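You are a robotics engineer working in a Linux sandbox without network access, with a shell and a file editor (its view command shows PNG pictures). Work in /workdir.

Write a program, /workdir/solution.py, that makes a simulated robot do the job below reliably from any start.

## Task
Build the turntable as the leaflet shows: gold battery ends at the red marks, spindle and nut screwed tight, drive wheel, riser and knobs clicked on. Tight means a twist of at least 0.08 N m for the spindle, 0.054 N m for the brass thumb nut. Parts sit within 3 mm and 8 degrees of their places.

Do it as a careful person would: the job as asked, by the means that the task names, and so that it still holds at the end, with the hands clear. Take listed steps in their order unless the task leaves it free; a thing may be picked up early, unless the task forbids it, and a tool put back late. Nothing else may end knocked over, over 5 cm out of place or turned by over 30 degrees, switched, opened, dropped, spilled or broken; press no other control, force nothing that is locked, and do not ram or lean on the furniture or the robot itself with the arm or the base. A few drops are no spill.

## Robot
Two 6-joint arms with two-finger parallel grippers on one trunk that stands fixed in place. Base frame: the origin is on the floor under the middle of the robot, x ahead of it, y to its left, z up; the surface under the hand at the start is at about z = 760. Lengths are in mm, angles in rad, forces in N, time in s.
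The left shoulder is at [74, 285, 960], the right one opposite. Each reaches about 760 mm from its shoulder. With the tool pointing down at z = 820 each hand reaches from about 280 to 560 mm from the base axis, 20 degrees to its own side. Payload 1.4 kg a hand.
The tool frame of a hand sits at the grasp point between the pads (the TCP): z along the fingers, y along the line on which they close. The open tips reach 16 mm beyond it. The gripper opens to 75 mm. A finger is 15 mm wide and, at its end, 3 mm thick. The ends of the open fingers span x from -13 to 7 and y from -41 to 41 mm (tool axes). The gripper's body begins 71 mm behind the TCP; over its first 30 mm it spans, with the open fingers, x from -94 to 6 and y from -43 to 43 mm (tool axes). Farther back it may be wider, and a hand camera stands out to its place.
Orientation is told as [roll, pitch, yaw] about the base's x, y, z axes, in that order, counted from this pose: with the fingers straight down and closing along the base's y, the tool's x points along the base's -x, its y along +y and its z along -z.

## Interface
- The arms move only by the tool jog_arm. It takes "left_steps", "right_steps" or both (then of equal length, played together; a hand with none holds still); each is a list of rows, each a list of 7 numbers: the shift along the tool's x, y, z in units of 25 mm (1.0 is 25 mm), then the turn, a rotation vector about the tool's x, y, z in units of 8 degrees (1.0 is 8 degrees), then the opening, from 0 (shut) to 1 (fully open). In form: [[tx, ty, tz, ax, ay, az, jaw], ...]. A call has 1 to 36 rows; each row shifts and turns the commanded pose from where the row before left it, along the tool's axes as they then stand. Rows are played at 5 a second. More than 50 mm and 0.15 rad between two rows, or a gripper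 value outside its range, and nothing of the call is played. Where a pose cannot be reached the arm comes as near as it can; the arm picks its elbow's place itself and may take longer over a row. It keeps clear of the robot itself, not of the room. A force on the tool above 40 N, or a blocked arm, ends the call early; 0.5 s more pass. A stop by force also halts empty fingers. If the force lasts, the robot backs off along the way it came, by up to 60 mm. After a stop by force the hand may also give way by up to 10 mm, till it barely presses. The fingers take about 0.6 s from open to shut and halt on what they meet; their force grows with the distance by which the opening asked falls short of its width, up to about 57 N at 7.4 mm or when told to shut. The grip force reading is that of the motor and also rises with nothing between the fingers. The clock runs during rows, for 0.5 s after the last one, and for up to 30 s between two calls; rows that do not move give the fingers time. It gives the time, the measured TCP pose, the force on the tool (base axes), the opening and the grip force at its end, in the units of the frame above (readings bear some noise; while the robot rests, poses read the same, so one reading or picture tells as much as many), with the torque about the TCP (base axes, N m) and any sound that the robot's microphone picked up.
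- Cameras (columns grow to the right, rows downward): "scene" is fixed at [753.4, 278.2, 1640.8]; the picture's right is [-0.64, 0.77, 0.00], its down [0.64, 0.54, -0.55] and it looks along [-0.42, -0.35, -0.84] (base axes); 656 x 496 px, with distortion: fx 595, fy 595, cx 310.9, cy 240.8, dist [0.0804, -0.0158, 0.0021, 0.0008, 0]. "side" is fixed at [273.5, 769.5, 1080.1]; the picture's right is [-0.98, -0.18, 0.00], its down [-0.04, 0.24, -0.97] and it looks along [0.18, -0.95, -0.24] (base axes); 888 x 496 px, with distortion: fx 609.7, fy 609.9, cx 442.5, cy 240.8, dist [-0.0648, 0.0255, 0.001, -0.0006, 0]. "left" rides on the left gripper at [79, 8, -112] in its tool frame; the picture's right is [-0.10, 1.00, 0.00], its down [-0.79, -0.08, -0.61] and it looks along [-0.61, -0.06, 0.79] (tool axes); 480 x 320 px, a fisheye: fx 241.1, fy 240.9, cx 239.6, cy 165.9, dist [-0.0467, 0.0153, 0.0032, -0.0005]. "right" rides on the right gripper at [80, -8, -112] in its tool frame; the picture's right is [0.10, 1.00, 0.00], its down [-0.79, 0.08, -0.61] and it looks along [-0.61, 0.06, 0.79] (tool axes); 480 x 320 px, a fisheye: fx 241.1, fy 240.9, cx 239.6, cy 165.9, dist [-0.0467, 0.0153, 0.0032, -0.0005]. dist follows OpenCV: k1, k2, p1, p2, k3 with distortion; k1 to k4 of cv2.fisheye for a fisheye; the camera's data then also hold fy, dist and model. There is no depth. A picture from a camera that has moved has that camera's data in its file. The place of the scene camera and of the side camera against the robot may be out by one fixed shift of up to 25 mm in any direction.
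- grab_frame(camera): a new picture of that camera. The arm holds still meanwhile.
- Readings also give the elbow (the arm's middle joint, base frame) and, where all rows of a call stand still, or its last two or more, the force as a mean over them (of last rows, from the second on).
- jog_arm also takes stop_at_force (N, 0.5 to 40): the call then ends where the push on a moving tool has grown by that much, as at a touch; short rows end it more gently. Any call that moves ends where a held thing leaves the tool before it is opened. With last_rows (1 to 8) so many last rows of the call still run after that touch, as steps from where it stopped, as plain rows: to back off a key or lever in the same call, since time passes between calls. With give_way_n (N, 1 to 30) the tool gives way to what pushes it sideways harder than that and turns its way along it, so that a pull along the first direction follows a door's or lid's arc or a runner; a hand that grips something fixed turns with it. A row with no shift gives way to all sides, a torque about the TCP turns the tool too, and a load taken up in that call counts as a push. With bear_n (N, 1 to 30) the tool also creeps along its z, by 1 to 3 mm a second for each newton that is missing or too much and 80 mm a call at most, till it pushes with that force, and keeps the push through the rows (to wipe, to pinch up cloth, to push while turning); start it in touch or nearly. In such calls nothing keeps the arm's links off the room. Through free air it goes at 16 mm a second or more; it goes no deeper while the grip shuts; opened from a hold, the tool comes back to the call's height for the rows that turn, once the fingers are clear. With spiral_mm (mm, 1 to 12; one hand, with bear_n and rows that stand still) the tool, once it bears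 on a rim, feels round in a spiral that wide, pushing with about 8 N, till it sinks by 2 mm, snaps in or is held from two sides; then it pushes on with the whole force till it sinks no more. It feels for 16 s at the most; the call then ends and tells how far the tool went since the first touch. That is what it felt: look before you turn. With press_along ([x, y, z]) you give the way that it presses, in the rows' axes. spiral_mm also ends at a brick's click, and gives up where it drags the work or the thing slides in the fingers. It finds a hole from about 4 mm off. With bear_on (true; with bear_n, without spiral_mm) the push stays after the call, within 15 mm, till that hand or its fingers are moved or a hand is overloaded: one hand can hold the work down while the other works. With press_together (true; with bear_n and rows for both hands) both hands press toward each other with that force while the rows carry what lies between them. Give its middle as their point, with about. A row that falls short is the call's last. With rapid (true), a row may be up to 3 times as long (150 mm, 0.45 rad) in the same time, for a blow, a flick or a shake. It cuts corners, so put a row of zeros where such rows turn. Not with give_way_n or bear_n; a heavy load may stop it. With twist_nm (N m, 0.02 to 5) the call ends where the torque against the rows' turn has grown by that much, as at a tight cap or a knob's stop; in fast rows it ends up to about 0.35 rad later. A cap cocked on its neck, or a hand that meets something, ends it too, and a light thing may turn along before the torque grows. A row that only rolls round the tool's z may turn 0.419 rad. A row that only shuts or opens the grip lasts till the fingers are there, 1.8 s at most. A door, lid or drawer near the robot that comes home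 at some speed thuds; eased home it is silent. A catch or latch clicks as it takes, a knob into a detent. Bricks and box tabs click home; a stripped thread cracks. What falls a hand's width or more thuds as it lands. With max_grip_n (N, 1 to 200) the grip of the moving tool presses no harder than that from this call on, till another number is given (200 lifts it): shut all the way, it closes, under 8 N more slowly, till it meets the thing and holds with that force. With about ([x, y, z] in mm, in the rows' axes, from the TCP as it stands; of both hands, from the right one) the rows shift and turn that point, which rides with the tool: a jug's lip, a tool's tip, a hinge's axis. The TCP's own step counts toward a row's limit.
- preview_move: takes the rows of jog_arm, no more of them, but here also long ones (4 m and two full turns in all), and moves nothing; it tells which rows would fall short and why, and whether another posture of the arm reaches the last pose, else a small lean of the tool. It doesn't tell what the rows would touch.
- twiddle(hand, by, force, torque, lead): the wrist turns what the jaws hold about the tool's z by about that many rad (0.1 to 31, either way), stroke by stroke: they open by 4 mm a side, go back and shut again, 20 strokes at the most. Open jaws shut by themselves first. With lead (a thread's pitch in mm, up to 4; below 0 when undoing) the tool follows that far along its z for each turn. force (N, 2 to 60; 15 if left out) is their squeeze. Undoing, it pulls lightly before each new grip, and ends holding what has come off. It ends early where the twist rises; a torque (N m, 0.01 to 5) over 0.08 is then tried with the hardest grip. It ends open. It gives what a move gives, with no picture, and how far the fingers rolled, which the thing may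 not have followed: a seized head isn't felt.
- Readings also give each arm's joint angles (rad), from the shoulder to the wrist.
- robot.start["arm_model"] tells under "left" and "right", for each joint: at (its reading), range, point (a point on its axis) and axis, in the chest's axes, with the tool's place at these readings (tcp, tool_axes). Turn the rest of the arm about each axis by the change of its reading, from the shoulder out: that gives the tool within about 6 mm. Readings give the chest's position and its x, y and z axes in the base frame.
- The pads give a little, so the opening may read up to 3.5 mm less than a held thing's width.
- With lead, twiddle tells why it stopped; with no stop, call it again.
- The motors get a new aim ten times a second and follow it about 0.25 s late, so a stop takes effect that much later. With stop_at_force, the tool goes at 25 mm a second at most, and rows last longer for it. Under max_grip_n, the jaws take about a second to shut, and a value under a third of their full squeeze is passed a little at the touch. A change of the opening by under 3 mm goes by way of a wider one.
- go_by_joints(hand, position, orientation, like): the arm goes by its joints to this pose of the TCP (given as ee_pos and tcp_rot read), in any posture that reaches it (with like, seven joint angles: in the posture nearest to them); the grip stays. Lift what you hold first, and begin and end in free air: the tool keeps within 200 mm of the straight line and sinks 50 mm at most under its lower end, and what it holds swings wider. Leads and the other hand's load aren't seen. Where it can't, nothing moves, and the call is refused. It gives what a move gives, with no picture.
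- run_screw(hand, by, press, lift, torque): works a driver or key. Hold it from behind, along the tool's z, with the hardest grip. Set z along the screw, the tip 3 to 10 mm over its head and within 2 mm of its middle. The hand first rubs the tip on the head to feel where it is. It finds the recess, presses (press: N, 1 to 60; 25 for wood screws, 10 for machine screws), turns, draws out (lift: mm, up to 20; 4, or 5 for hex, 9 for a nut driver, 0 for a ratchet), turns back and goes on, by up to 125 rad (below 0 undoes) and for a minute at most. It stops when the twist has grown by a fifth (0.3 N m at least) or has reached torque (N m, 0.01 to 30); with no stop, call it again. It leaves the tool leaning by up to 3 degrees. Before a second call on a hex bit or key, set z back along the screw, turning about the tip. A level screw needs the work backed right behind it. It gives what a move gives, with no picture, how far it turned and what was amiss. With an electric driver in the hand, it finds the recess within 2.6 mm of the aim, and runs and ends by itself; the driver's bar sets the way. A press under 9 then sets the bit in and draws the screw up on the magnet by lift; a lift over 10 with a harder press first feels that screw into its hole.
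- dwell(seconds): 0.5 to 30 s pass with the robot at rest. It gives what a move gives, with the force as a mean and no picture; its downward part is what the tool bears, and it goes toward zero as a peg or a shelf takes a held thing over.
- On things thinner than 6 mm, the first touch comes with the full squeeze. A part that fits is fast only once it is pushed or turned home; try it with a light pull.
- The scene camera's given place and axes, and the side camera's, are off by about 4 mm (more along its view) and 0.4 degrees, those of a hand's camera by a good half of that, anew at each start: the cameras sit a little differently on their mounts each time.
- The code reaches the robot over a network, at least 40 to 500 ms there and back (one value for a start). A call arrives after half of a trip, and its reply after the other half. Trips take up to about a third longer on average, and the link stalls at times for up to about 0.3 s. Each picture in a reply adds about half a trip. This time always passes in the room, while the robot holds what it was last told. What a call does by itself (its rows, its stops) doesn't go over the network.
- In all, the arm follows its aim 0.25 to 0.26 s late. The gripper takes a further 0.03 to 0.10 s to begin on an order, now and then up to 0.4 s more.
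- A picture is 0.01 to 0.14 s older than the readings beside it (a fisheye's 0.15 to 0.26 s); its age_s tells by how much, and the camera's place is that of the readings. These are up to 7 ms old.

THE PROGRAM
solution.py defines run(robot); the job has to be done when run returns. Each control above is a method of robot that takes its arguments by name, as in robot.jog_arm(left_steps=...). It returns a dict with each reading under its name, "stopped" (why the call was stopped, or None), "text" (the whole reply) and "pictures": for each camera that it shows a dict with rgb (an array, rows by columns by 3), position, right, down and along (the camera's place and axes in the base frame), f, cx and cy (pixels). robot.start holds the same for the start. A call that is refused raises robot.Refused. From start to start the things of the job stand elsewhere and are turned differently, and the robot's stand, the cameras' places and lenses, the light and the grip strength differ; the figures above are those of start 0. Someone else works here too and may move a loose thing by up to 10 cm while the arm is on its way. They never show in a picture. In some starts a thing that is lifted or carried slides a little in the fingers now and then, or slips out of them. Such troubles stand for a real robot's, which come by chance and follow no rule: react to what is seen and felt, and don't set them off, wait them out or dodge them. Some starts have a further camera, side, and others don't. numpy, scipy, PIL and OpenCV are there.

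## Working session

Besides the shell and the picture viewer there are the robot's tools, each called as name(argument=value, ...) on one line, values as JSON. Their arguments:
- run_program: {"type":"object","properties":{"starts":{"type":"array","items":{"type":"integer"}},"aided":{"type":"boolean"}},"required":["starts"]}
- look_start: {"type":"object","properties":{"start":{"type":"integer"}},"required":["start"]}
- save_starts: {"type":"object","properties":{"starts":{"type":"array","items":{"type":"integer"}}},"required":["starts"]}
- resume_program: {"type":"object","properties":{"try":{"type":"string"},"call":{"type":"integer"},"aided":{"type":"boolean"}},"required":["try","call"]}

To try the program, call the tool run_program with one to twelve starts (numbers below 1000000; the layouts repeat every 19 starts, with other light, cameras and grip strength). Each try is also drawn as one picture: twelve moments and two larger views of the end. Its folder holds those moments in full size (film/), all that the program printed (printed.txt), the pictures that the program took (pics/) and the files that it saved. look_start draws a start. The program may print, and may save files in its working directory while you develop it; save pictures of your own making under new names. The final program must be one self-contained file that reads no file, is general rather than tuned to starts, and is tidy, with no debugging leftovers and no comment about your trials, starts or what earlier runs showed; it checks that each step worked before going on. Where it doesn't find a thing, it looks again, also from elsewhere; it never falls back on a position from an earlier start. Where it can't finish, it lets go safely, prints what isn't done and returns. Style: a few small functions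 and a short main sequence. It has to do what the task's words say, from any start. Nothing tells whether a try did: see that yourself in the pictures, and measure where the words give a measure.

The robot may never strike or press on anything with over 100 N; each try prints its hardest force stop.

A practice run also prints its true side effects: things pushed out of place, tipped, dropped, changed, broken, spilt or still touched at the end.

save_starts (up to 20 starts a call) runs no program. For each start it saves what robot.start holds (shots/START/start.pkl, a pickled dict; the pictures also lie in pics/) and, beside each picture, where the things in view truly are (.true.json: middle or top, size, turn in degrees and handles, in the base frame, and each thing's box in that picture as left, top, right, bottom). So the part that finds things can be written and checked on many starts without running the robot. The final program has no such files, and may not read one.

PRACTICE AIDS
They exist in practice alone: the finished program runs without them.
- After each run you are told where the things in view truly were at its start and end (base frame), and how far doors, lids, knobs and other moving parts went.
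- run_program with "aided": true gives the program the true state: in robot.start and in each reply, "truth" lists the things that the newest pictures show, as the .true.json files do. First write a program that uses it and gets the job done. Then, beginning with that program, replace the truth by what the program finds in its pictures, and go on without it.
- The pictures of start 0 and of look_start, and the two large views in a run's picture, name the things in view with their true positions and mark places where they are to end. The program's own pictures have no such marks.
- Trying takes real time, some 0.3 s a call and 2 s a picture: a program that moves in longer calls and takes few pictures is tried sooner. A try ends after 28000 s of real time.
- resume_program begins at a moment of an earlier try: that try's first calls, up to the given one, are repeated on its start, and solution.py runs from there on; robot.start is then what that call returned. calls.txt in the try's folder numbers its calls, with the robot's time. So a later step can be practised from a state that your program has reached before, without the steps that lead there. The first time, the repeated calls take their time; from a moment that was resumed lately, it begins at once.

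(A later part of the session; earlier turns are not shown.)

```bash
cd /workdir && cat src/e_bench.py src/f_plan.py
```

```text
from d_arm import *


# ---------------------------------------------------------------- finding things

SLIDING = doubt((1, 1, 0), (0, 0, 1))
LIKELY, SURE = 0.55, 0.85


def guess_mat(pictures):
    """The mat's rough pose: a green rectangle with the base on its middle."""
    cell, corner = 6, np.array([0, -800, TABLE_TOP + MAT_TOP])
    ground = corner + cell * np.stack([*np.indices((160, 267)), np.zeros((160, 267))], -1)
    votes = 0
    for picture in pictures:
        pixels = picture.pixels(ground)
        votes = votes + (picture.sample(pixels, np.float32(picture.green)) - 0.2) * picture.shows(pixels)
    best = 0, None
    for angle in sorted(range(-40, 41, 4), key=abs):
        x, y = np.moveaxis((np.stack(np.indices((91, 141)), -1) - (45, 70)) * cell @ spin(Z, angle)[:2, :2], -1, 0)
        shape = 2.0 * ((abs(x) < 118) & (abs(y) < 348) & (np.hypot(x - 17, y) > 86)) - ((abs(x) < 150) & (abs(y) < 400))
        _, score, _, (column, row) = cv2.minMaxLoc(cv2.filter2D(votes, -1, shape, borderType=cv2.BORDER_CONSTANT))
        if score > best[0]:
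            best = score, pose(ground[row, column] - MAT_TOP * Z) @ spin(Z, angle)
    expect(best[0] > 0, "the mat is not in sight")
    return best[1]


def off_mat(places):
    """The way from the mat to places that are given in its axes."""
    return (places - np.clip(places, -MAT_HALF, MAT_HALF)) * (1, 1, 0)


class Bench:
    """What is known of the table: the arms, the mat, the base and the parts."""

    def __init__(self, arms, mat_frame):
        self.mat, self.base = make_mat(mat_frame), make_base(mat_frame @ pose(16.6 * X))
        self.room, self.stand = make_room(mat_frame), make_stand(None)
        self.arms, self.parts, self.album = arms, make_parts(), []
        for part in self.parts:
            if part.stand is not None:
                part.carrier, part.local = self.mat, part.stand

    def things(self, *but):
        """All whose place is known and that is in no hand."""
        return [thing for thing in (self.mat, self.base, *self.parts)
                if thing.local is not None and thing.carrier not in self.arms and thing not in but]

    def obstacles(self, *but):
        """The things, the room and the robot's stand, which is placed by where the hands truly get to in mid-range."""
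        left, right = (arm.tool(backward(pose((340, -100 * arm.sign, -110)) @ DOWN))[:3, 3] for arm in self.arms)
        self.stand.frame = pose((left + right) / 2, Z * np.arctan2(right[0] - left[0], left[1] - right[1])) @ pose((-340, 0, 110))
        return [self.room, self.stand, *self.things(*but)]

    def screens(self, *but):
        """All that may hide something from a camera."""
        return self.obstacles(*but)[1:]

    def loads(self, arm):
        return [part for part in self.parts if part.carrier is arm]

    def look(self, arm):
        """A picture from the hand's camera, placed by the mat, the base and what they carry; corrects the arm and the base."""
        picture, before = arm.picture()
        kit = [self.mat, self.base, *(part for part in self.things() if part.carrier)]
        best, screens = (0.42, picture.frame, self.base.frame, None), [*self.loads(arm), *self.screens(*kit)]
        for picture.frame, self.base.frame, slid in self.guesses(picture):
            guess = picture.frame
            for reaches in ((10, 8, 6), (7, 5, 4)):
                Edges(picture, kit, screens, 5).align({picture: 4 * before, self.base: 9 * slid * SLIDING}, reaches)
            edges = Edges(picture, kit, screens)
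            after = edges.align({picture: before, self.base: SLIDING / 4}, priors=[guess, self.base.frame])[picture]
            match = min(edges.share(credit=40), edges.share(self.base, 60) - 0.1) - 0.08 * slid
            if match > best[0]:
                best = match + 0.03, picture.frame, self.base.frame, after
            if match > 0.6:
                break
        _, picture.frame, self.base.frame, after = best
        if after is None:
            arm.doubt = arm.doubt + arm.FIRST_DOUBT / 100
            raise Mishap("the kit is not where the picture should show it")
        arm.learn(picture.frame, before, after)
        self.album = [*self.album[-2:], picture]
        return picture

    def guesses(self, picture):
        """Where the camera and the base may be, and whether the base slid: as believed, or one moved to match the edges."""
        camera, base = picture.frame, self.base.frame
        yield camera, base, False
        yield camera, base, True
        picture.frame, self.base.frame = camera, base
        slides = base @ np.vstack([shifts_within(104, 104, 0, 4) @ spin(Z, angle) for angle in range(-30, 31, 5)]) @ inverse(base)
        slides = slides[np.argsort(-Edges(picture, [self.base], self.things(), 9).scores(slides, 2.5))]
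        turns = camera @ poses(0, np.radians(shifts_within(15, 15, 7, 1)[:, :3, 3] * (1, 1, 2))) @ inverse(camera)
        turns = turns[np.argsort(-Edges(picture, self.things(), spacing=9).scores(turns, 2.5))]
        for turn, slide in zip(turns[:15:3], slides[::3]):
            yield inverse(turn) @ camera, base, False
            yield camera, slide @ base, True

    def heights(self, points, *but):
        """How high over the table the things rise at these points."""
        eye = apply(self.mat.frame, 1e5 * Z)
        rays = unit(points - eye)
        return np.maximum(1e5 + trace(self.things(*but), eye, rays)[0] * rays[:, 2], 0)

    def grounds(self, part, places):
        """The poses of the ground under the part at these places in the mat's axes; it slopes over the mat's edge."""
        places = places * (1, 1, 0)
        heights = self.heights(apply(self.mat.frame, places), part)[:, None]
        outward = off_mat(places)
        beyond, radius = np.linalg.norm(outward, axis=1, keepdims=True), part.width / 2
        lean = MAT_TOP / (beyond + radius) * (beyond < radius - 1)
        return self.mat.frame @ poses(places + Z * np.maximum(lean * radius, heights), np.cross(Z, unit(outward)) * lean)

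    def place(self, part):
        """Where the part's middle is, in the mat's axes."""
        return apply(inverse(self.mat.frame) @ part.frame, part.middle)

    def misfit(self, part):
        """How far the part is beside its site and over it, and by how many degrees it is turned from it."""
        site = self.base.frame @ part.site
        offset, cosines = (part.frame - site)[:3, 3], np.diag(inverse(site) @ part.frame)
        cosine = {"board": cosines.min(), "roller": abs(cosines[2])}.get(part.name, cosines[2])
        return np.hypot(*offset[:2]), offset[2], np.degrees(np.arccos(np.clip(cosine, -1, 1)))

    def entered(self, part):
        """Whether the part has found its way into its site, however far."""
        return np.less(self.misfit(part), (4, part.depth - 0.5, 10)).all()


def sight(bench, picture, points):
    """How well a picture shows these points: from 1 for straight down to 0 for not at all."""
    steepness = unit(points - picture.frame[:3, 3])[:, 2] ** 4
    return steepness * picture.shows(picture.pixels(points)) * np.isinf(picture.trace([bench.stand], points)[0])


def evidence(picture, points, known, colours):
    """From -1 to 1, how much more the picture at these points is like one of the colours than like the known ones."""
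    seen = picture.sample(picture.pixels(points)[None], picture.tints)[0]
    known, *sought = (np.linalg.norm(seen - tint(colour), axis=1) for colour in (known, *colours))
    return (known - np.min(sought, axis=0)) / (known + np.min(sought, axis=0) + 0.1)


def hunches(bench, part, pictures):
    """The places, in the mat's axes, where the pictures show most of the part's colours."""
    places = shifts_within(164, 480, 0, 4)[:, :3, 3] + (-28, 0, 18)
    points, votes, sights = apply(bench.mat.frame, places), np.zeros(len(places)), 0.1
    for picture in pictures:
        weights, known = sight(bench, picture, points), picture.trace(bench.screens(part), points)[1]
        votes += weights * evidence(picture, points, known, {solid.colour for solid in part.solids}).clip(0)
        sights += weights
    chart = (votes / sights / (1 + np.linalg.norm(off_mat(places), axis=1) / 100)).reshape(241, -1)
    chart = cv2.GaussianBlur(chart, (0, 0), part.bulk / 7) - cv2.GaussianBlur(chart, (0, 0), part.bulk / 2.5)
    peaks = (chart * (chart == cv2.dilate(chart, np.ones((7, 7))))).ravel()
    return places[np.argsort(-peaks)[:min(6, np.count_nonzero(peaks > max(0.01, peaks.max() / 5)))]]


def best_views(bench, pictures, point):
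    """Up to three of the pictures, those that show the ground round a point best."""
    sights = np.array([sight(bench, picture, point + shifts_within(16, 16, 0, 8)[:, :3, 3]) for picture in pictures])
    sights = sights.mean(1) * (sights > 0).mean(1) ** 2
    return [pictures[index] for index in np.argsort(-sights)[:3] if sights[index] > sights.max() / 4]


def likely_poses(bench, part, picture, place):
    """The resting poses near a place in which the part's edges match the picture best, the upright one first."""
    found, reach = [], 10 + 0.4 * part.size
    grounds = bench.grounds(part, place + shifts_within(reach, reach, 0, 1.5)[:, :3, 3])
    for attitude in part.attitudes(15):
        ghost = Thing(part.name, part.solids, grounds[len(grounds) // 2] @ attitude)
        scores = Edges(picture, [ghost], [bench.mat, bench.base], 3).scores(grounds @ attitude @ inverse(ghost.frame), 1.2)
        found.append((scores.max(), grounds[scores.argmax()] @ attitude))
    return [frame for _, frame in found[:1] + sorted(found[1:], key=lambda each: -each[0])[:3]]


def confirm(bench, part, frame, views, freedom, credit=0):
    """Fit the part from this pose to some pictures; gives how well its edges and colours then match, and its pose.

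    With credit, a part that is mostly hidden passes."""
    ghost, screens = Thing(part.name, part.solids, frame), bench.screens(part)
    for reaches in ((4, 3), (2,)):
        left, match = freedom, 0
        for picture in map(copy.copy, views):
            edges = Edges(picture, [ghost], screens, 1)
            left = edges.align({ghost: left, picture: doubt(0.4, 0) * (len(views) > 1)}, reaches)[ghost]
            points = apply(ghost.frame, part.middle) + shifts_within(15, 15, 0, 1)[:, :3, 3] * part.size / 10
            (depth, colours), (behind, known) = picture.trace([ghost], points), picture.trace(screens, points)
            shown, matt = picture.shows(picture.pixels(points)) & (depth < behind), 1 - colours[:, 3] ** 4
            likeness = evidence(picture, points, known, [colours]).clip(-matt, matt + (known == GREEN).all(1))
            match += edges.share(credit=credit) + likeness[shown].sum() / (shown.sum() + 10)
    return match / (len(views) + 0.1), ghost.frame


def search(bench, part, pictures, least=LIKELY, loyalty=0.0):
    """Look for a part all over some pictures, with so much favour for its believed place; tells whether it was found."""
    if not pictures:
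        return False
    berths = [raised(bench.base.frame @ part.site, height) for height in (0, 4, 8)]
    berths += [] if part.stand is None else [bench.mat.frame @ part.stand]
    tries = [(frame, best_views(bench, pictures, frame[:3, 3]), 0) for frame in berths]
    for place in hunches(bench, part, pictures):
        views = best_views(bench, pictures, apply(bench.mat.frame, place))
        unlikely = max(np.linalg.norm(off_mat(place)) - 80, 0) / 150
        for frame in likely_poses(bench, part, views[0], place) if views else []:
            tries.append((frame, views, unlikely + 0.1 * (frame[2, 2] < 0.9)))
    if loyalty:
        tries = [(frame, views, malus + loyalty * (np.linalg.norm(apply(frame - part.frame, part.middle)) > 25))
                 for frame, views, malus in tries]

    def rated(tries, freedom, handicap):
        fits = [(*confirm(bench, part, frame, views, freedom), views, malus) for frame, views, malus in tries]
        return sorted(((match - malus - handicap, (frame, views, malus)) for match, frame, views, malus in fits),
                      key=lambda each: -each[0])

    resting = rated(tries, 9 * SLIDING, 0)
    askew = rated([each for _, each in resting[:3]], doubt(3, 8), 0.2)
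    match, (frame, _, _) = max(resting + askew, key=lambda each: each[0])
    if match > least:
        part.carrier, part.frame = None, frame
    return match > least


def spot(bench, picture, part, reach):
    """Find just where a part rests that should be within reach of its believed place; tells whether it is there."""
    around = pose(apply(part.frame, part.middle))
    angles = range(-20, 21, 5) if reach > 3 and (part.name == "board" or abs(part.frame[2, 2]) < 0.9) else [0]
    slides = around @ np.vstack([shifts_within(reach, reach, 0, 1.2) @ spin(Z, angle) for angle in angles]) @ inverse(around)
    slide = slides[Edges(picture, [part], bench.screens(part)).scores(slides, 1.2).argmax()]
    kept, slid = (confirm(bench, part, start, [picture], SLIDING, 12) for start in (part.frame, slide @ part.frame))
    match, frame = slid if slid[0] > kept[0] + 0.08 else kept
    if match > LIKELY:
        part.frame = frame
    return match > LIKELY


def find_hole(bench, part, pictures):
    """A knob's ends differ only in the hole: turn it round if the ends that the pictures show say so."""
    votes, face = 0, shifts_within(5, 5, 0, 1)[:, :3, 3]
    for picture in pictures:
        if spot(bench, picture, part, 2.5):
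            facing = unit(apply(inverse(part.frame), picture.frame[:3, 3]) - part.middle)[2]
            shades = picture.sample(picture.pixels(apply(part.frame, face + 2 * (facing > 0) * part.middle)).reshape(11, 11, 2))
            votes += facing ** 3 * (shades[4:7, 4:7].mean() / np.median(shades) - 0.85)
    if votes < 0:
        part.frame = part.frame @ pose(2 * part.middle) @ DOWN


def spot_in_hand(bench, picture, part):
    """Find whether a held part has slid down between the pads or turned about them; tells whether it is still there."""
    tool, believed = part.carrier.frame, part.frame
    ways = np.array([np.r_[Z, 0, 0, 0], np.r_[np.cross(tool[:3, 1], believed[:3, 3] - apply(tool, PAD)), tool[:3, 1]] / 20])
    slips = np.array([raised(tool @ pose(PAD) @ spin(Y, angle) @ pose(-PAD) @ inverse(tool), rise)
                      for angle in range(-30, 31, 3) for rise in range(-12, 7)])
    slip = slips[Edges(picture, [part], bench.things()).scores(slips, 1.2).argmax()]
    kept, _ = confirm(bench, part, believed, [picture], doubt(0.1, 0.1), 12)
    match, frame = confirm(bench, part, slip @ believed, [picture], ways.T @ ways, 12)
    if match > kept + 0.22:
        part.frame = frame
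    return max(match, kept) > 0.6 * LIKELY
from e_bench import *


# ---------------------------------------------------------------- planning

HOVER, MARGIN, EASY = 28, 12, 9


def effort(arm, tools, lift=0):
    """How awkward the arm finds these tool poses and the same ones lifted; infinite where it cannot take them."""
    tilt = np.degrees(np.arccos(-tools[..., 2, 2].clip(-1, 1)))
    cost, down = np.full(tilt.shape, np.inf, np.float32), tilt < 62
    cost[down] = 1 + (tilt[down] / 25) ** 2 + 0.8 * arm.strain(tools[down]) + 0.2 * arm.strain(raised(tools[down], lift))
    return cost


def crowding(tool, gap, obstacles):
    """The cost of the hand's nearness to other things; infinite where it would meet them."""
    fingers = clearance(make_hand(gap), tool, obstacles, 5)
    body = clearance(make_hand(gap, True), tool, obstacles, 18) - 5
    return 2 / (fingers + 0.2) + 8 / body - 1 if min(fingers, body) > 0 else np.inf


def own_room(arm, tool, gap):
    """How near the hand comes to the robot's stand where the arm itself takes that to be, up to 15 mm."""
    return min(clearance(make_hand(gap, body), forward(arm.solve(tool)), [arm.stand], 15) for body in (False, True))


def hindrance(bench, arm, tool, gap, obstacles):
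    """The cost of crowding, and more where the arm shies away from the robot's stand or that hides the fingers' work."""
    eye = (raised(tool, HOVER) @ arm.mount)[:3, 3]
    hidden = np.isfinite(trace([bench.stand], eye, unit(tool[None, :3, 3] - eye))[0][0])
    return crowding(tool, gap, obstacles) + (15 - own_room(arm, tool, gap)) ** 2 / 12 + 6 * hidden


def roomiest_grip(bench, arm, part, hold):
    """The cost, the hold and the opening for a grip on the part where it is: in a tight spot, higher up or less open."""
    width, obstacles, best = part.width_in(hold), bench.obstacles(part), (np.inf, hold, OPEN)
    for cost, rise, margin in ((0, 0, MARGIN), (3, 0, MARGIN // 2), (5, 2.5, MARGIN), (8, 2.5, MARGIN // 2)):
        tool = raised(part.frame @ hold, rise)
        if cost < best[0] and np.isfinite(crowding(tool, width, obstacles)):
            cost += hindrance(bench, arm, tool, width + margin, obstacles)
            best = min(best, (cost, inverse(part.frame) @ tool, width + margin), key=lambda grip: grip[0])
    return best


def cheapest_route(bench, part, stops):
    """The cheapest way to take a part from the first stop to the second, set down at others between where that helps.

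    Gives the cost, and for the first leg the arm, the stop where it ends and the holds at both of its ends."""
    checked, obstacles, grips = set(), bench.obstacles(part), len(part.holds)
    lifts = [HOVER, HOVER + part.depth] + [HOVER] * len(stops)
    costs = np.array([np.vstack([effort(arm, stop @ part.holds, lift) for arm in bench.arms]) for stop, lift in zip(stops, lifts)])
    costs[0, [grips - 2, grips - 1, -2, -1]] += 4
    costs[1, [grips - 2, grips - 1, -2, -1]] = np.inf
    if part.joint == "screw":
        costs[1] += 60 / (costs[1] < EASY).sum(1, keepdims=True).clip(1)
    graph = np.zeros((len(stops) + 2 * grips,) * 2)
    while True:
        graph[:len(stops), len(stops):] = costs.min(2)
        total, after = dijkstra(graph, False, 1, True)
        if np.isinf(total[0]):
            return np.inf, None, None, None, None
        stop, visits = 0, []
        while stop != 1:
            grip, ends = after[stop] - len(stops), (stop, after[after[stop]])
            visits += [(end, grip, costs[end, grip].argmin()) for end in ends]
            stop = ends[1]
        holds = [part.holds[grip % grips, turn] for _, grip, turn in visits]
        if checked.issuperset(visits):
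            return total[0], bench.arms[visits[0][1] // grips], visits[1][0], *holds[:2]
        for visit, hold in zip(visits, holds):
            stop, arm = visit[0], bench.arms[visit[1] // grips]
            if visit not in checked and stop == 0:
                costs[visit] += roomiest_grip(bench, arm, part, hold)[0]
            elif visit not in checked:
                gap = part.width_in(hold) + (MARGIN // 2 if stop == 1 else MARGIN)
                costs[visit] += hindrance(bench, arm, stops[stop] @ hold, gap, obstacles)
        checked.update(visits)


def free_places(bench, part, near):
    """Points on the mat where there is room to set the part down, the nearest first."""
    places = apply(bench.mat.frame, shifts_within(90, 300, 0, 30)[:, :3, 3] + MAT_TOP * Z)
    room = Thing("room", [Tube(part.size + 12, 2, 50, GREY)])
    return (place for place in sorted(places, key=lambda place: np.linalg.norm(place - near))
            if clearance(room, pose(place), bench.things(part), 1) > 0)


def plan_leg(bench, part):
    """The arm that takes the part next, its hold on it, the thing that the part goes to and its pose on that."""
    stops = [part.frame, bench.base.frame @ part.site]
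    cost, arm, end, hold, last_hold = cheapest_route(bench, part, stops)
    if cost > 20 and part.name != "board" and not bench.entered(part):
        places = list(itertools.islice(free_places(bench, part, bench.base.frame[:3, 3]), 24))
        for attitude in part.attitudes(45):
            if abs(attitude[2, 2] - part.site[2, 2]) < 0.1 or (abs(attitude[2, 2]) < 0.2 and part.frame[2, 2] < 0.5):
                stops += [pose(place) @ attitude for place in places]
        cost, arm, end, hold, last_hold = cheapest_route(bench, part, stops)
    expect(np.isfinite(cost), "no hand can take it to its place")
    target = bench.base if end == 1 else bench.mat
    return arm, hold, target, inverse(target.frame) @ stops[end] @ last_hold @ inverse(hold)


def room_at(bench, arm, tool, obstacles, enough):
    """How near the hand and its load come to anything with the tool at this pose."""
    gap = round(max(arm.gap, arm.opening))
    for thing in (make_hand(gap), make_hand(gap, True), *bench.loads(arm)):
        enough = clearance(thing, tool @ thing.local, obstacles, enough)
    return min(enough, own_room(arm, tool, gap))


def over(bench, tool):
    """The tool's pose raised till the fingertips are above all that stands near them."""
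    top = TABLE_TOP + bench.heights(tool[:3, 3] + shifts_within(32, 32, 0, 4)[:, :3, 3]).max()
    return raised(tool, max(HOVER, top + TIP + 10 - tool[2, 3]))


def travel(bench, arm, frame):
    """Take the tool to a pose on the flattest arch that keeps the hand and its load clear."""
    obstacles, joints, ways = bench.obstacles(), arm.solve(frame), []
    count = max(strides(arm.frame, frame, 22), int(abs(joints - arm.joints).max() / 0.12) + 1)
    direct = np.array([arm.tool(each) for each in np.linspace(arm.joints, joints, count + 1)])
    arch = np.minimum(1, 0.4 + np.minimum(np.arange(count + 1), np.arange(count, -1, -1)) / 5)
    for up, ahead in ((0, 0), (20, 0), (45, 0), (45, -50), (45, 50), (90, 0), (90, 80), (150, 0)):
        path = np.clip(arm.solve(poses(np.outer(arch, (ahead, 0, up)), 0 * direct[:, 0, :3]) @ direct), LOWEST, HIGHEST)
        room = 12
        for each in path[1:-1]:
            room = room_at(bench, arm, arm.tool(each), obstacles, room)
        ways.append((room, [*path, joints] if up else path[1:]))
        if room == 12:
            break
    arm.follow(np.array(max(ways, key=lambda way: way[0])[1]))


def make_way(bench, arm=None):
    """Send every other arm home."""
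    for other in bench.arms:
        if other is not arm and abs(other.joints - other.home).max() > 0.1:
            travel(bench, other, other.tool(other.home))


def peer(bench, point, distance, arms):
    """Take a picture of a point with the arm that sees it most easily, from above and from elsewhere than the last ones."""
    aims = np.array([spin(Z, yaw) @ spin(Y, 180 - tilt) for yaw in range(-120, 121, 15) for tilt in range(-30, 41, 10)])
    tools, obstacles, choices = pose(point) @ aims @ pose((-35, 0, -distance)), bench.obstacles(), []
    for arm in arms:
        eyes = (tools @ arm.mount)[:, :3, 3]
        costs = effort(arm, tools) + 20 * (1 - unit(eyes - point)[:, 2]) + abs(arm.solve(tools) - arm.joints).max(1)
        costs += sum(4 * np.exp(-((eyes - seen.frame[:3, 3]) ** 2).sum(1) / 80 ** 2) for seen in bench.album)
        choices += [(cost, arm, tool) for cost, tool in zip(costs, tools) if np.isfinite(cost)]
    for _, arm, tool in sorted(choices, key=lambda choice: choice[0]):
        if hindrance(bench, arm, raised(tool, -8), OPEN, obstacles) < 0.1:
            make_way(bench, arm)
            arm.opening = OPEN
            travel(bench, arm, tool)
            return bench.look(arm)
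    raise Mishap("no camera can be taken there")


def views(bench, places, distance=120, arms=None):
    """Pictures of these places, given in the mat's axes, as far as they can be had."""
    pictures = []
    for place in places:
        with contextlib.suppress(Mishap):
            pictures.append(peer(bench, apply(bench.mat.frame, place), distance, arms or bench.arms))
    return pictures
```

```bash
cd /workdir && cat src/g_work.py
```

```text
from f_plan import *


# ---------------------------------------------------------------- handling

GRIP, PUSHES = 25, {"loose": 4, "screw": 8, "snug": 8, "click": 15}
PITCH, THREAD_TURNS, TWIST, HELD_BACK = 1.25, 6, 0.12, np.radians(1.6)


def close_on(arm, width, force=GRIP):
    arm.shut(force)
    expect(abs(arm.gap - width + 1.3) < 2.7, "the fingers missed it")


def grasp(bench, arm, part, hold, just_found):
    """Take hold of the part, and see how it then sits between the fingers."""
    _, hold, arm.opening = roomiest_grip(bench, arm, part, hold)
    arm.heard = ""
    travel(bench, arm, over(bench, part.frame @ hold))
    expect(spot(bench, bench.look(arm), part, 12) or just_found, "it is not where it was seen")
    arm.glide(raised(over(bench, part.frame @ hold), -6), raised(part.frame @ hold, 1))
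    arm.settle(part.frame @ hold, PAD, 1.0, 0.9)
    close_on(arm, part.width_in(hold))
    picture, across = bench.look(arm), arm.frame[:3, 1]
    part.frame = pose(across * (across @ (arm.frame - part.frame @ hold)[:3, 3])) @ part.frame
    spot(bench, picture, part, 2.5)
    part.ride_on(arm)
    slip, axis = twist_between(inverse(hold), part.local), hold[2, :3]
    part.local = nudged(inverse(hold), np.r_[slip[:3] * (1, 0, 1), slip[4] * Y + axis * (axis @ slip[3:])])


def lift(bench, arm, part):
    arm.burden, part.turns = part.weight, 0
    arm.glide(over(bench, arm.frame))


def check_hold(bench, arm, part):
    picture = bench.look(arm)
    expect(arm.gap > 5 and spot_in_hand(bench, picture, part), "it has slipped")
    return picture


def approach(arm, part, frame):
    """Bring the held part to 4 mm over a pose, from where the shoulder alone lowers it onto that."""
    tool, foot = frame @ inverse(part.local), part.local[:3, 3]
    joints = arm.solve(tool)
    joints[1] += 4 / arm.levers(foot)[2, 1]
    arm.glide(arm.tool(joints))
    arm.settle(arm.tool(joints), foot, 1.5, 2)


def dip(arm, part, mouth):
    """Lower the held part through the mouth of its site; gives where it gets to from there."""
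    tool, foot = mouth @ inverse(part.local), part.local[:3, 3]
    arm.settle(tool, foot, np.inf, 0.45)
    entered = arm.joints - np.eye(6)[1] * ((part.frame - mouth)[2, 3] + 1.5) / arm.levers(foot)[2, 1]
    onward = arm.line(tool, raised(tool, -3.5), 2) - arm.solve(tool)
    arm.follow(np.vstack([np.linspace(arm.joints, entered, 4)[1:], entered + onward]))
    return (part.frame - mouth)[:3, 3]


def rub(arm, part, mouth):
    """Push the held part down and round, harder with each circle, till it drops into the mouth or slides off."""
    rest, levers = arm.joints, arm.levers(part.local[:3, 3])
    circle = np.array([apply(spin(Z, angle), X) for angle in range(45, 361, 45)])
    for force in (0.7, 1.5, 2.2, 2.8):
        arm.play(rest + (force * circle + (arm.burden - 5) * Z) @ levers / STIFFNESS)
        reached = (part.frame - mouth)[:3, 3]
        note("  rub", reached)
        if reached[2] < -2.5 or np.hypot(*reached[:2]) > 4:
            return


def sink(bench, arm, part):
    """Lower the held part straight into its site as far as it goes freely; gives the height that is left."""
    left, aim = bench.misfit(part)[1], np.inf
    while 0 < aim and 1 < left < aim + 4:
        aim = max(left - 14, -2)
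        arm.glide(raised(arm.frame, aim - left), stride=4)
        left = bench.misfit(part)[1]
    return left


def goes_in(bench, arm, part, least):
    """Whether the held part is so far past the mouth of its site and, unless a thread holds it up, sinks on from there."""
    below = bench.entered(part) and bench.misfit(part)[1] < part.depth - least
    return below and (part.joint == "screw" or sink(bench, arm, part) < part.depth - 3.5 and bench.entered(part))


def insert(bench, arm, part, seat):
    """Take the held part into its site. Where it meets the rim, try where the way in is then most likely."""
    travel(bench, arm, raised(bench.base.frame @ seat @ inverse(part.local), part.depth + 16))
    check_hold(bench, arm, part)
    offsets, drift = shifts_within(4, 4, 0, 0.25)[:, :3, 3], 0
    chances = np.exp(-((offsets ** 2).sum(1) + (offsets @ arm.frame[:3, 1]) ** 2) / 5)
    for attempt in range(14):
        approach(arm, part, raised(bench.base.frame @ seat, part.depth))
        check_hold(bench, arm, part)
        aim = offsets[chances.argmax()] - drift
        mouth = pose(aim + part.depth * Z) @ bench.base.frame @ seat
        reached = dip(arm, part, mouth)
        note("DIP", part, attempt, aim[:2], reached + aim)
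        if goes_in(bench, arm, part, 2):
            return
        if part.site[2, 2] > 0.5:
            rub(arm, part, mouth)
            if goes_in(bench, arm, part, 1.3):
                return
        chances *= 1 - 0.7 * np.exp(-((offsets - aim - reached)[:, :2] ** 2).sum(1) / 2)
        drift = 0.6 * drift + 0.4 * reached.clip(-3, 3) * (1, 1, 0)
        arm.glide(raised(arm.frame, part.depth + 4 - bench.misfit(part)[1]))
    raise Mishap("it does not go in")


def push_home(bench, arm, part):
    """Push the held part till it clicks or is at its height."""
    for force in np.array([1, 1.5, 2]) * PUSHES[part.joint]:
        sink(bench, arm, part)
        arm.press(force)
        note("PRESSED", np.array(bench.misfit(part)))
        if "snap" in arm.heard or (part.joint != "click" and bench.misfit(part)[1] < 1.5):
            return
    expect(bench.misfit(part)[1] < (1 if part.joint == "click" else 2.5), "it does not go home")


def swing(bench, arm, part, tool):
    """The first and last turn about the part's axis, in degrees and clockwise, that the tool can go through."""
    obstacles, angles = bench.obstacles(part), [0, -10]
    for step in (10, -10) * 19:
        angle = max(angles) + step if step > 0 else min(angles) + step
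        if len(angles) < 21 and effort(arm, tool(angle)) < EASY + effort(arm, tool(0)):
            angles += [angle] * int(crowding(tool(angle), part.width + MARGIN, obstacles) < 2)
    return max(angles), min(angles)


def arc(arm, tool, start, end):
    """Joint angles that take the tool from one turn to the other."""
    return arm.solve(np.array([tool(angle) for angle in np.linspace(start, end, 2 + int(abs(end - start) / 7.3))[1:]]))


def stroke(arm, tool, start, end):
    """Turn the part in one go; tells whether a rising twist has stopped that."""
    try:
        arm.follow(arc(arm, tool, start, end), 4, twist_nm=TWIST)
    except Mishap:
        return True
    return False


def tighten(arm, tool, start, end):
    """Turn the part by small steps; tells whether it has come to hold the wrist back with about 0.2 N m."""
    for angle in np.arange(start, max(start - 70, end), -2.5):
        arm.follow(arm.solve(np.array([tool(angle - 2), tool(angle - 2.5)])), 8)
        note("PROBE", angle, np.degrees(arm.aim - arm.joints), arm.gap, arm.reply[arm.side + "_finger_force"], arm.reply[arm.side + "_wrist_torque"][2])
        if (arm.joints - arm.aim)[5] > HELD_BACK:
            return True
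    return False


def screw(bench, arm, part, hold):
    """Turn the held part clockwise, stroke by stroke, to the end of its thread; then tighten it in a new and firmer grip."""
    arm.press(PUSHES["screw"])
    seat, grip = pose(part.site[:3, 3], Z * turn_of(part.frame)[2]), inverse(part.local)
    angle, stopped, stops = 0, False, 0

    def tool(angle):
        return pose(bench.base.frame[:3, 3]) @ spin(Z, angle) @ on_thread(seat) @ grip

    def on_thread(frame):
        return raised(frame, PITCH * max(THREAD_TURNS - part.turns, 0))

    first, last = swing(bench, arm, part, tool)
    note("swing", first, last, bench.misfit(part)[1])
    while not (stopped and part.turns > THREAD_TURNS - 0.3 and tighten(arm, tool, angle, last)):
        expect("crack" not in arm.heard and stops < 5, "its thread does not run")
        stopped = not stopped and (stroke(arm, tool, angle, last) or part.turns > THREAD_TURNS + 0.3)
        reached = np.degrees(turn_of(arm.frame @ inverse(tool((angle + last) / 2)))[2]) + (angle + last) / 2
        part.turns += (angle - reached) / 360
        note("STROKE", part.turns, reached, (arm.frame - tool(reached))[:3, 3], np.degrees(arm.aim - arm.joints))
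        angle, grip, stops = first, hold, stops + stopped
        arm.open(part.width + MARGIN + 4)
        arm.follow(arc(arm, tool, reached, first))
        part.carrier, part.local = bench.base, on_thread(part.site)
        bench.look(arm)
        arm.settle(tool(first), PAD, 1.5, 1.5)
        close_on(arm, part.width, GRIP + 10 * stopped)


def looks_bare(picture, part, place):
    """Whether the picture shows nothing but the mat round a place, as far as the held part lets it."""
    points = place + shifts_within(10, 10, 0, 1)[:, :3, 3] * (part.size + 8) / 14
    shown = picture.shows(picture.pixels(points)) & np.isinf(picture.trace([part], points)[0])
    return (shown & (evidence(picture, points, GREEN, (SLATE, WHITE, BLACK)) > 0)).sum() < 70


def set_down(bench, arm, part, frame):
    """Lower the held part onto the mat, turned as in `frame`, at the nearest place that proves bare."""
    foot = np.r_[apply(frame, part.middle)[:2], apply(frame, part.points)[:, 2].min()]
    for place in itertools.islice(free_places(bench, part, foot), 30):
        tool = pose(place - foot) @ frame @ inverse(part.local)
        if np.isfinite(effort(arm, tool) + crowding(raised(tool, 2), round(arm.gap) + MARGIN, bench.obstacles())):
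            travel(bench, arm, raised(tool, 30))
            if looks_bare(check_hold(bench, arm, part), part, place):
                arm.glide(pose(place - foot - 1.5 * Z) @ frame @ inverse(part.local), stride=4)
                return release(bench, arm, part, None, pose(place - foot) @ frame)
    raise Mishap("there is no room to set it down")


def release(bench, arm, part, carrier, local):
    arm.open(arm.gap + 1.5 + MARGIN / 2)
    part.carrier, part.local = carrier, local
    arm.glide(over(bench, arm.frame))


def seated(bench, picture, part):
    """Whether the picture shows the part in its site, and not higher up."""
    site, play = bench.base.frame @ part.site, 0.3 if part.site[2, 2] > 0.5 else 1
    home, high = (confirm(bench, part, raised(site, height), [picture], doubt((play, play, 2.5), 1), 12) for height in (0, 5))
    match, frame = high if high[0] > home[0] + 0.05 else home
    note("  seated", part, match, (frame - site)[:3, 3])
    return match > 0.75 * LIKELY and (frame - site)[2, 3] < 2.2 + 2 * play


def carry(bench, part, just_found):
    """Take the part to its site and fasten it, or to a place from where that can be done."""
    arm, hold, target, seat = plan_leg(bench, part)
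    entered = bench.entered(part)
    make_way(bench, arm)
    try:
        grasp(bench, arm, part, hold, just_found)
        if not entered:
            lift(bench, arm, part)
            if target is bench.mat:
                return set_down(bench, arm, part, target.frame @ seat)
            insert(bench, arm, part, seat)
            if part.joint == "screw" and arm.frame[2, 2] > -0.7:
                return release(bench, arm, part, None, raised(bench.base.frame @ seat, 8))
        if part.joint == "screw":
            screw(bench, arm, part, hold)
        else:
            push_home(bench, arm, part)
        release(bench, arm, part, bench.base, part.site)
        expect(seated(bench, bench.look(arm), part), "it does not sit in its site")
    except Mishap:
        arm.failures.append(arm.joints)
        let_go(bench, arm, part)
        raise


def let_go(bench, arm, part):
    """After a mishap, put down what the hand still carries and back off."""
    with contextlib.suppress(Mishap):
        if part.carrier is arm and arm.gap > 1 and not bench.entered(part):
            return set_down(bench, arm, part, part.frame)
    part.ride_on(None)
    if not arm.opening:
        arm.open(max(arm.gap, part.width) + MARGIN / 2)
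    arm.glide(over(bench, arm.frame))


# ---------------------------------------------------------------- the job

HALF_SURVEY = np.array([(-130, 80, 15), (10, 160, 15), (-130, 240, 15), (10, 320, 15), (-90, 400, 15)])
SURVEY = [(10, 0, 15), *HALF_SURVEY, *HALF_SURVEY * (1, -1, 1)]
AROUND = np.array([(70, 70, 0), (-70, 70, 0), (-70, -70, 0), (70, -70, 0)])


def find_kit(robot):
    """Find the mat roughly with all cameras, then exactly with each hand's."""
    arms = [Arm(robot, side) for side in ("left", "right")]
    pictures = [Picture(data) for data in robot.start["pictures"].values()]
    for turn in (0, 0.5, 0.9):
        for arm in arms:
            arm.jump(arm.home - turn * arm.sign * np.eye(6)[0])
        pictures += [Picture(robot.grab_frame(camera=name)["pictures"][name]) for name in robot.start["pictures"]]
        with contextlib.suppress(Mishap):
            bench = Bench(arms, guess_mat(pictures))
            if any([views(bench, [(-20, 40 * arm.sign, 15)], arms=[arm]) for arm in arms[::-1]]):
                return bench
    raise Mishap("the kit cannot be found")


def make_sure(bench, part, pictures, least):
    """Search the pictures for a part and then look at the find from nearby, adding those pictures; tells whether it is found."""
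    if not search(bench, part, pictures, least):
        return False
    along = 100 * (inverse(bench.mat.frame) @ part.frame)[:3, 2] * (1, 1, 0) * (part.name == "knob")
    closer = views(bench, bench.place(part) + [along, -along], 75)
    pictures += closer
    found = search(bench, part, closer or pictures, loyalty=0.3)
    if found and part.name == "knob":
        find_hole(bench, part, closer)
    return found


def take_stock(bench):
    """Find the loose parts: first those that are plain to see, the large ones before the small ones."""
    pictures = views(bench, SURVEY)
    loose = sorted((part for part in bench.parts if part.local is None), key=lambda part: -part.width)
    for part in [part for part in loose if not search(bench, part, pictures, SURE) or part.frame[2, 2] < 0.9]:
        make_sure(bench, part, pictures, LIKELY)


def find(bench, part):
    """Look for a part where it was last known, round there and then everywhere, and make sure of it from nearby."""
    rounds, pictures = [SURVEY, SURVEY], []
    if part.local is not None:
        last = bench.place(part) * (1, 1, 0) + 20 * Z
        rounds = [[last] * 2, last + AROUND, *rounds]
    for places in rounds:
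        pictures += views(bench, places)
        if make_sure(bench, part, pictures, LIKELY if places is SURVEY else SURE):
            return
    raise Mishap(f"the {part.name}: it cannot be found")


def fit(bench, part):
    """Get a part into its site, finding it anew after each mishap."""
    trouble = None if part.local is not None else "it was not seen"
    for arm in bench.arms:
        arm.failures = []
    for _ in range(12):
        if trouble:
            find(bench, part)
        try:
            trouble = carry(bench, part, just_found=bool(trouble))
        except Mishap as mishap:
            trouble = mishap
        if part.carrier is bench.base:
            return
    raise Mishap(f"the {part.name}: {trouble or 'it cannot be turned the right way'}")


def assemble(bench, parts):
    """Fit these parts in turn, look them over from two sides, and fit anew what is not seen in its site."""
    for _ in range(3):
        for part in parts:
            if part.carrier is not bench.base:
                fit(bench, part)
        pictures = views(bench, [apply(inverse(bench.mat.frame) @ bench.base.frame, (-30, 0, 50))] * 2, 90)
        amiss = [part for part in parts if pictures and not any(seated(bench, picture, part) for picture in pictures)]
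        if not amiss:
            return
        for part in amiss:
            part.ride_on(None)
    raise Mishap(f"the {amiss[0].name} does not stay in its site")


def run(robot):
    bench = None
    try:
        bench = find_kit(robot)
        take_stock(bench)
        assemble(bench, bench.parts[:11])
        assemble(bench, bench.parts[11:])
        print("The turntable is built.")
    except (Mishap, robot.Refused) as mishap:
        left = [part.name for part in bench.parts if part.carrier is not bench.base] if bench else ["everything"]
        print(f"Stopped at {mishap}. Not fitted: {', '.join(left)}.")
    if bench:
        with contextlib.suppress(Mishap, robot.Refused):
            make_way(bench)


def note(*what):
    pass
```

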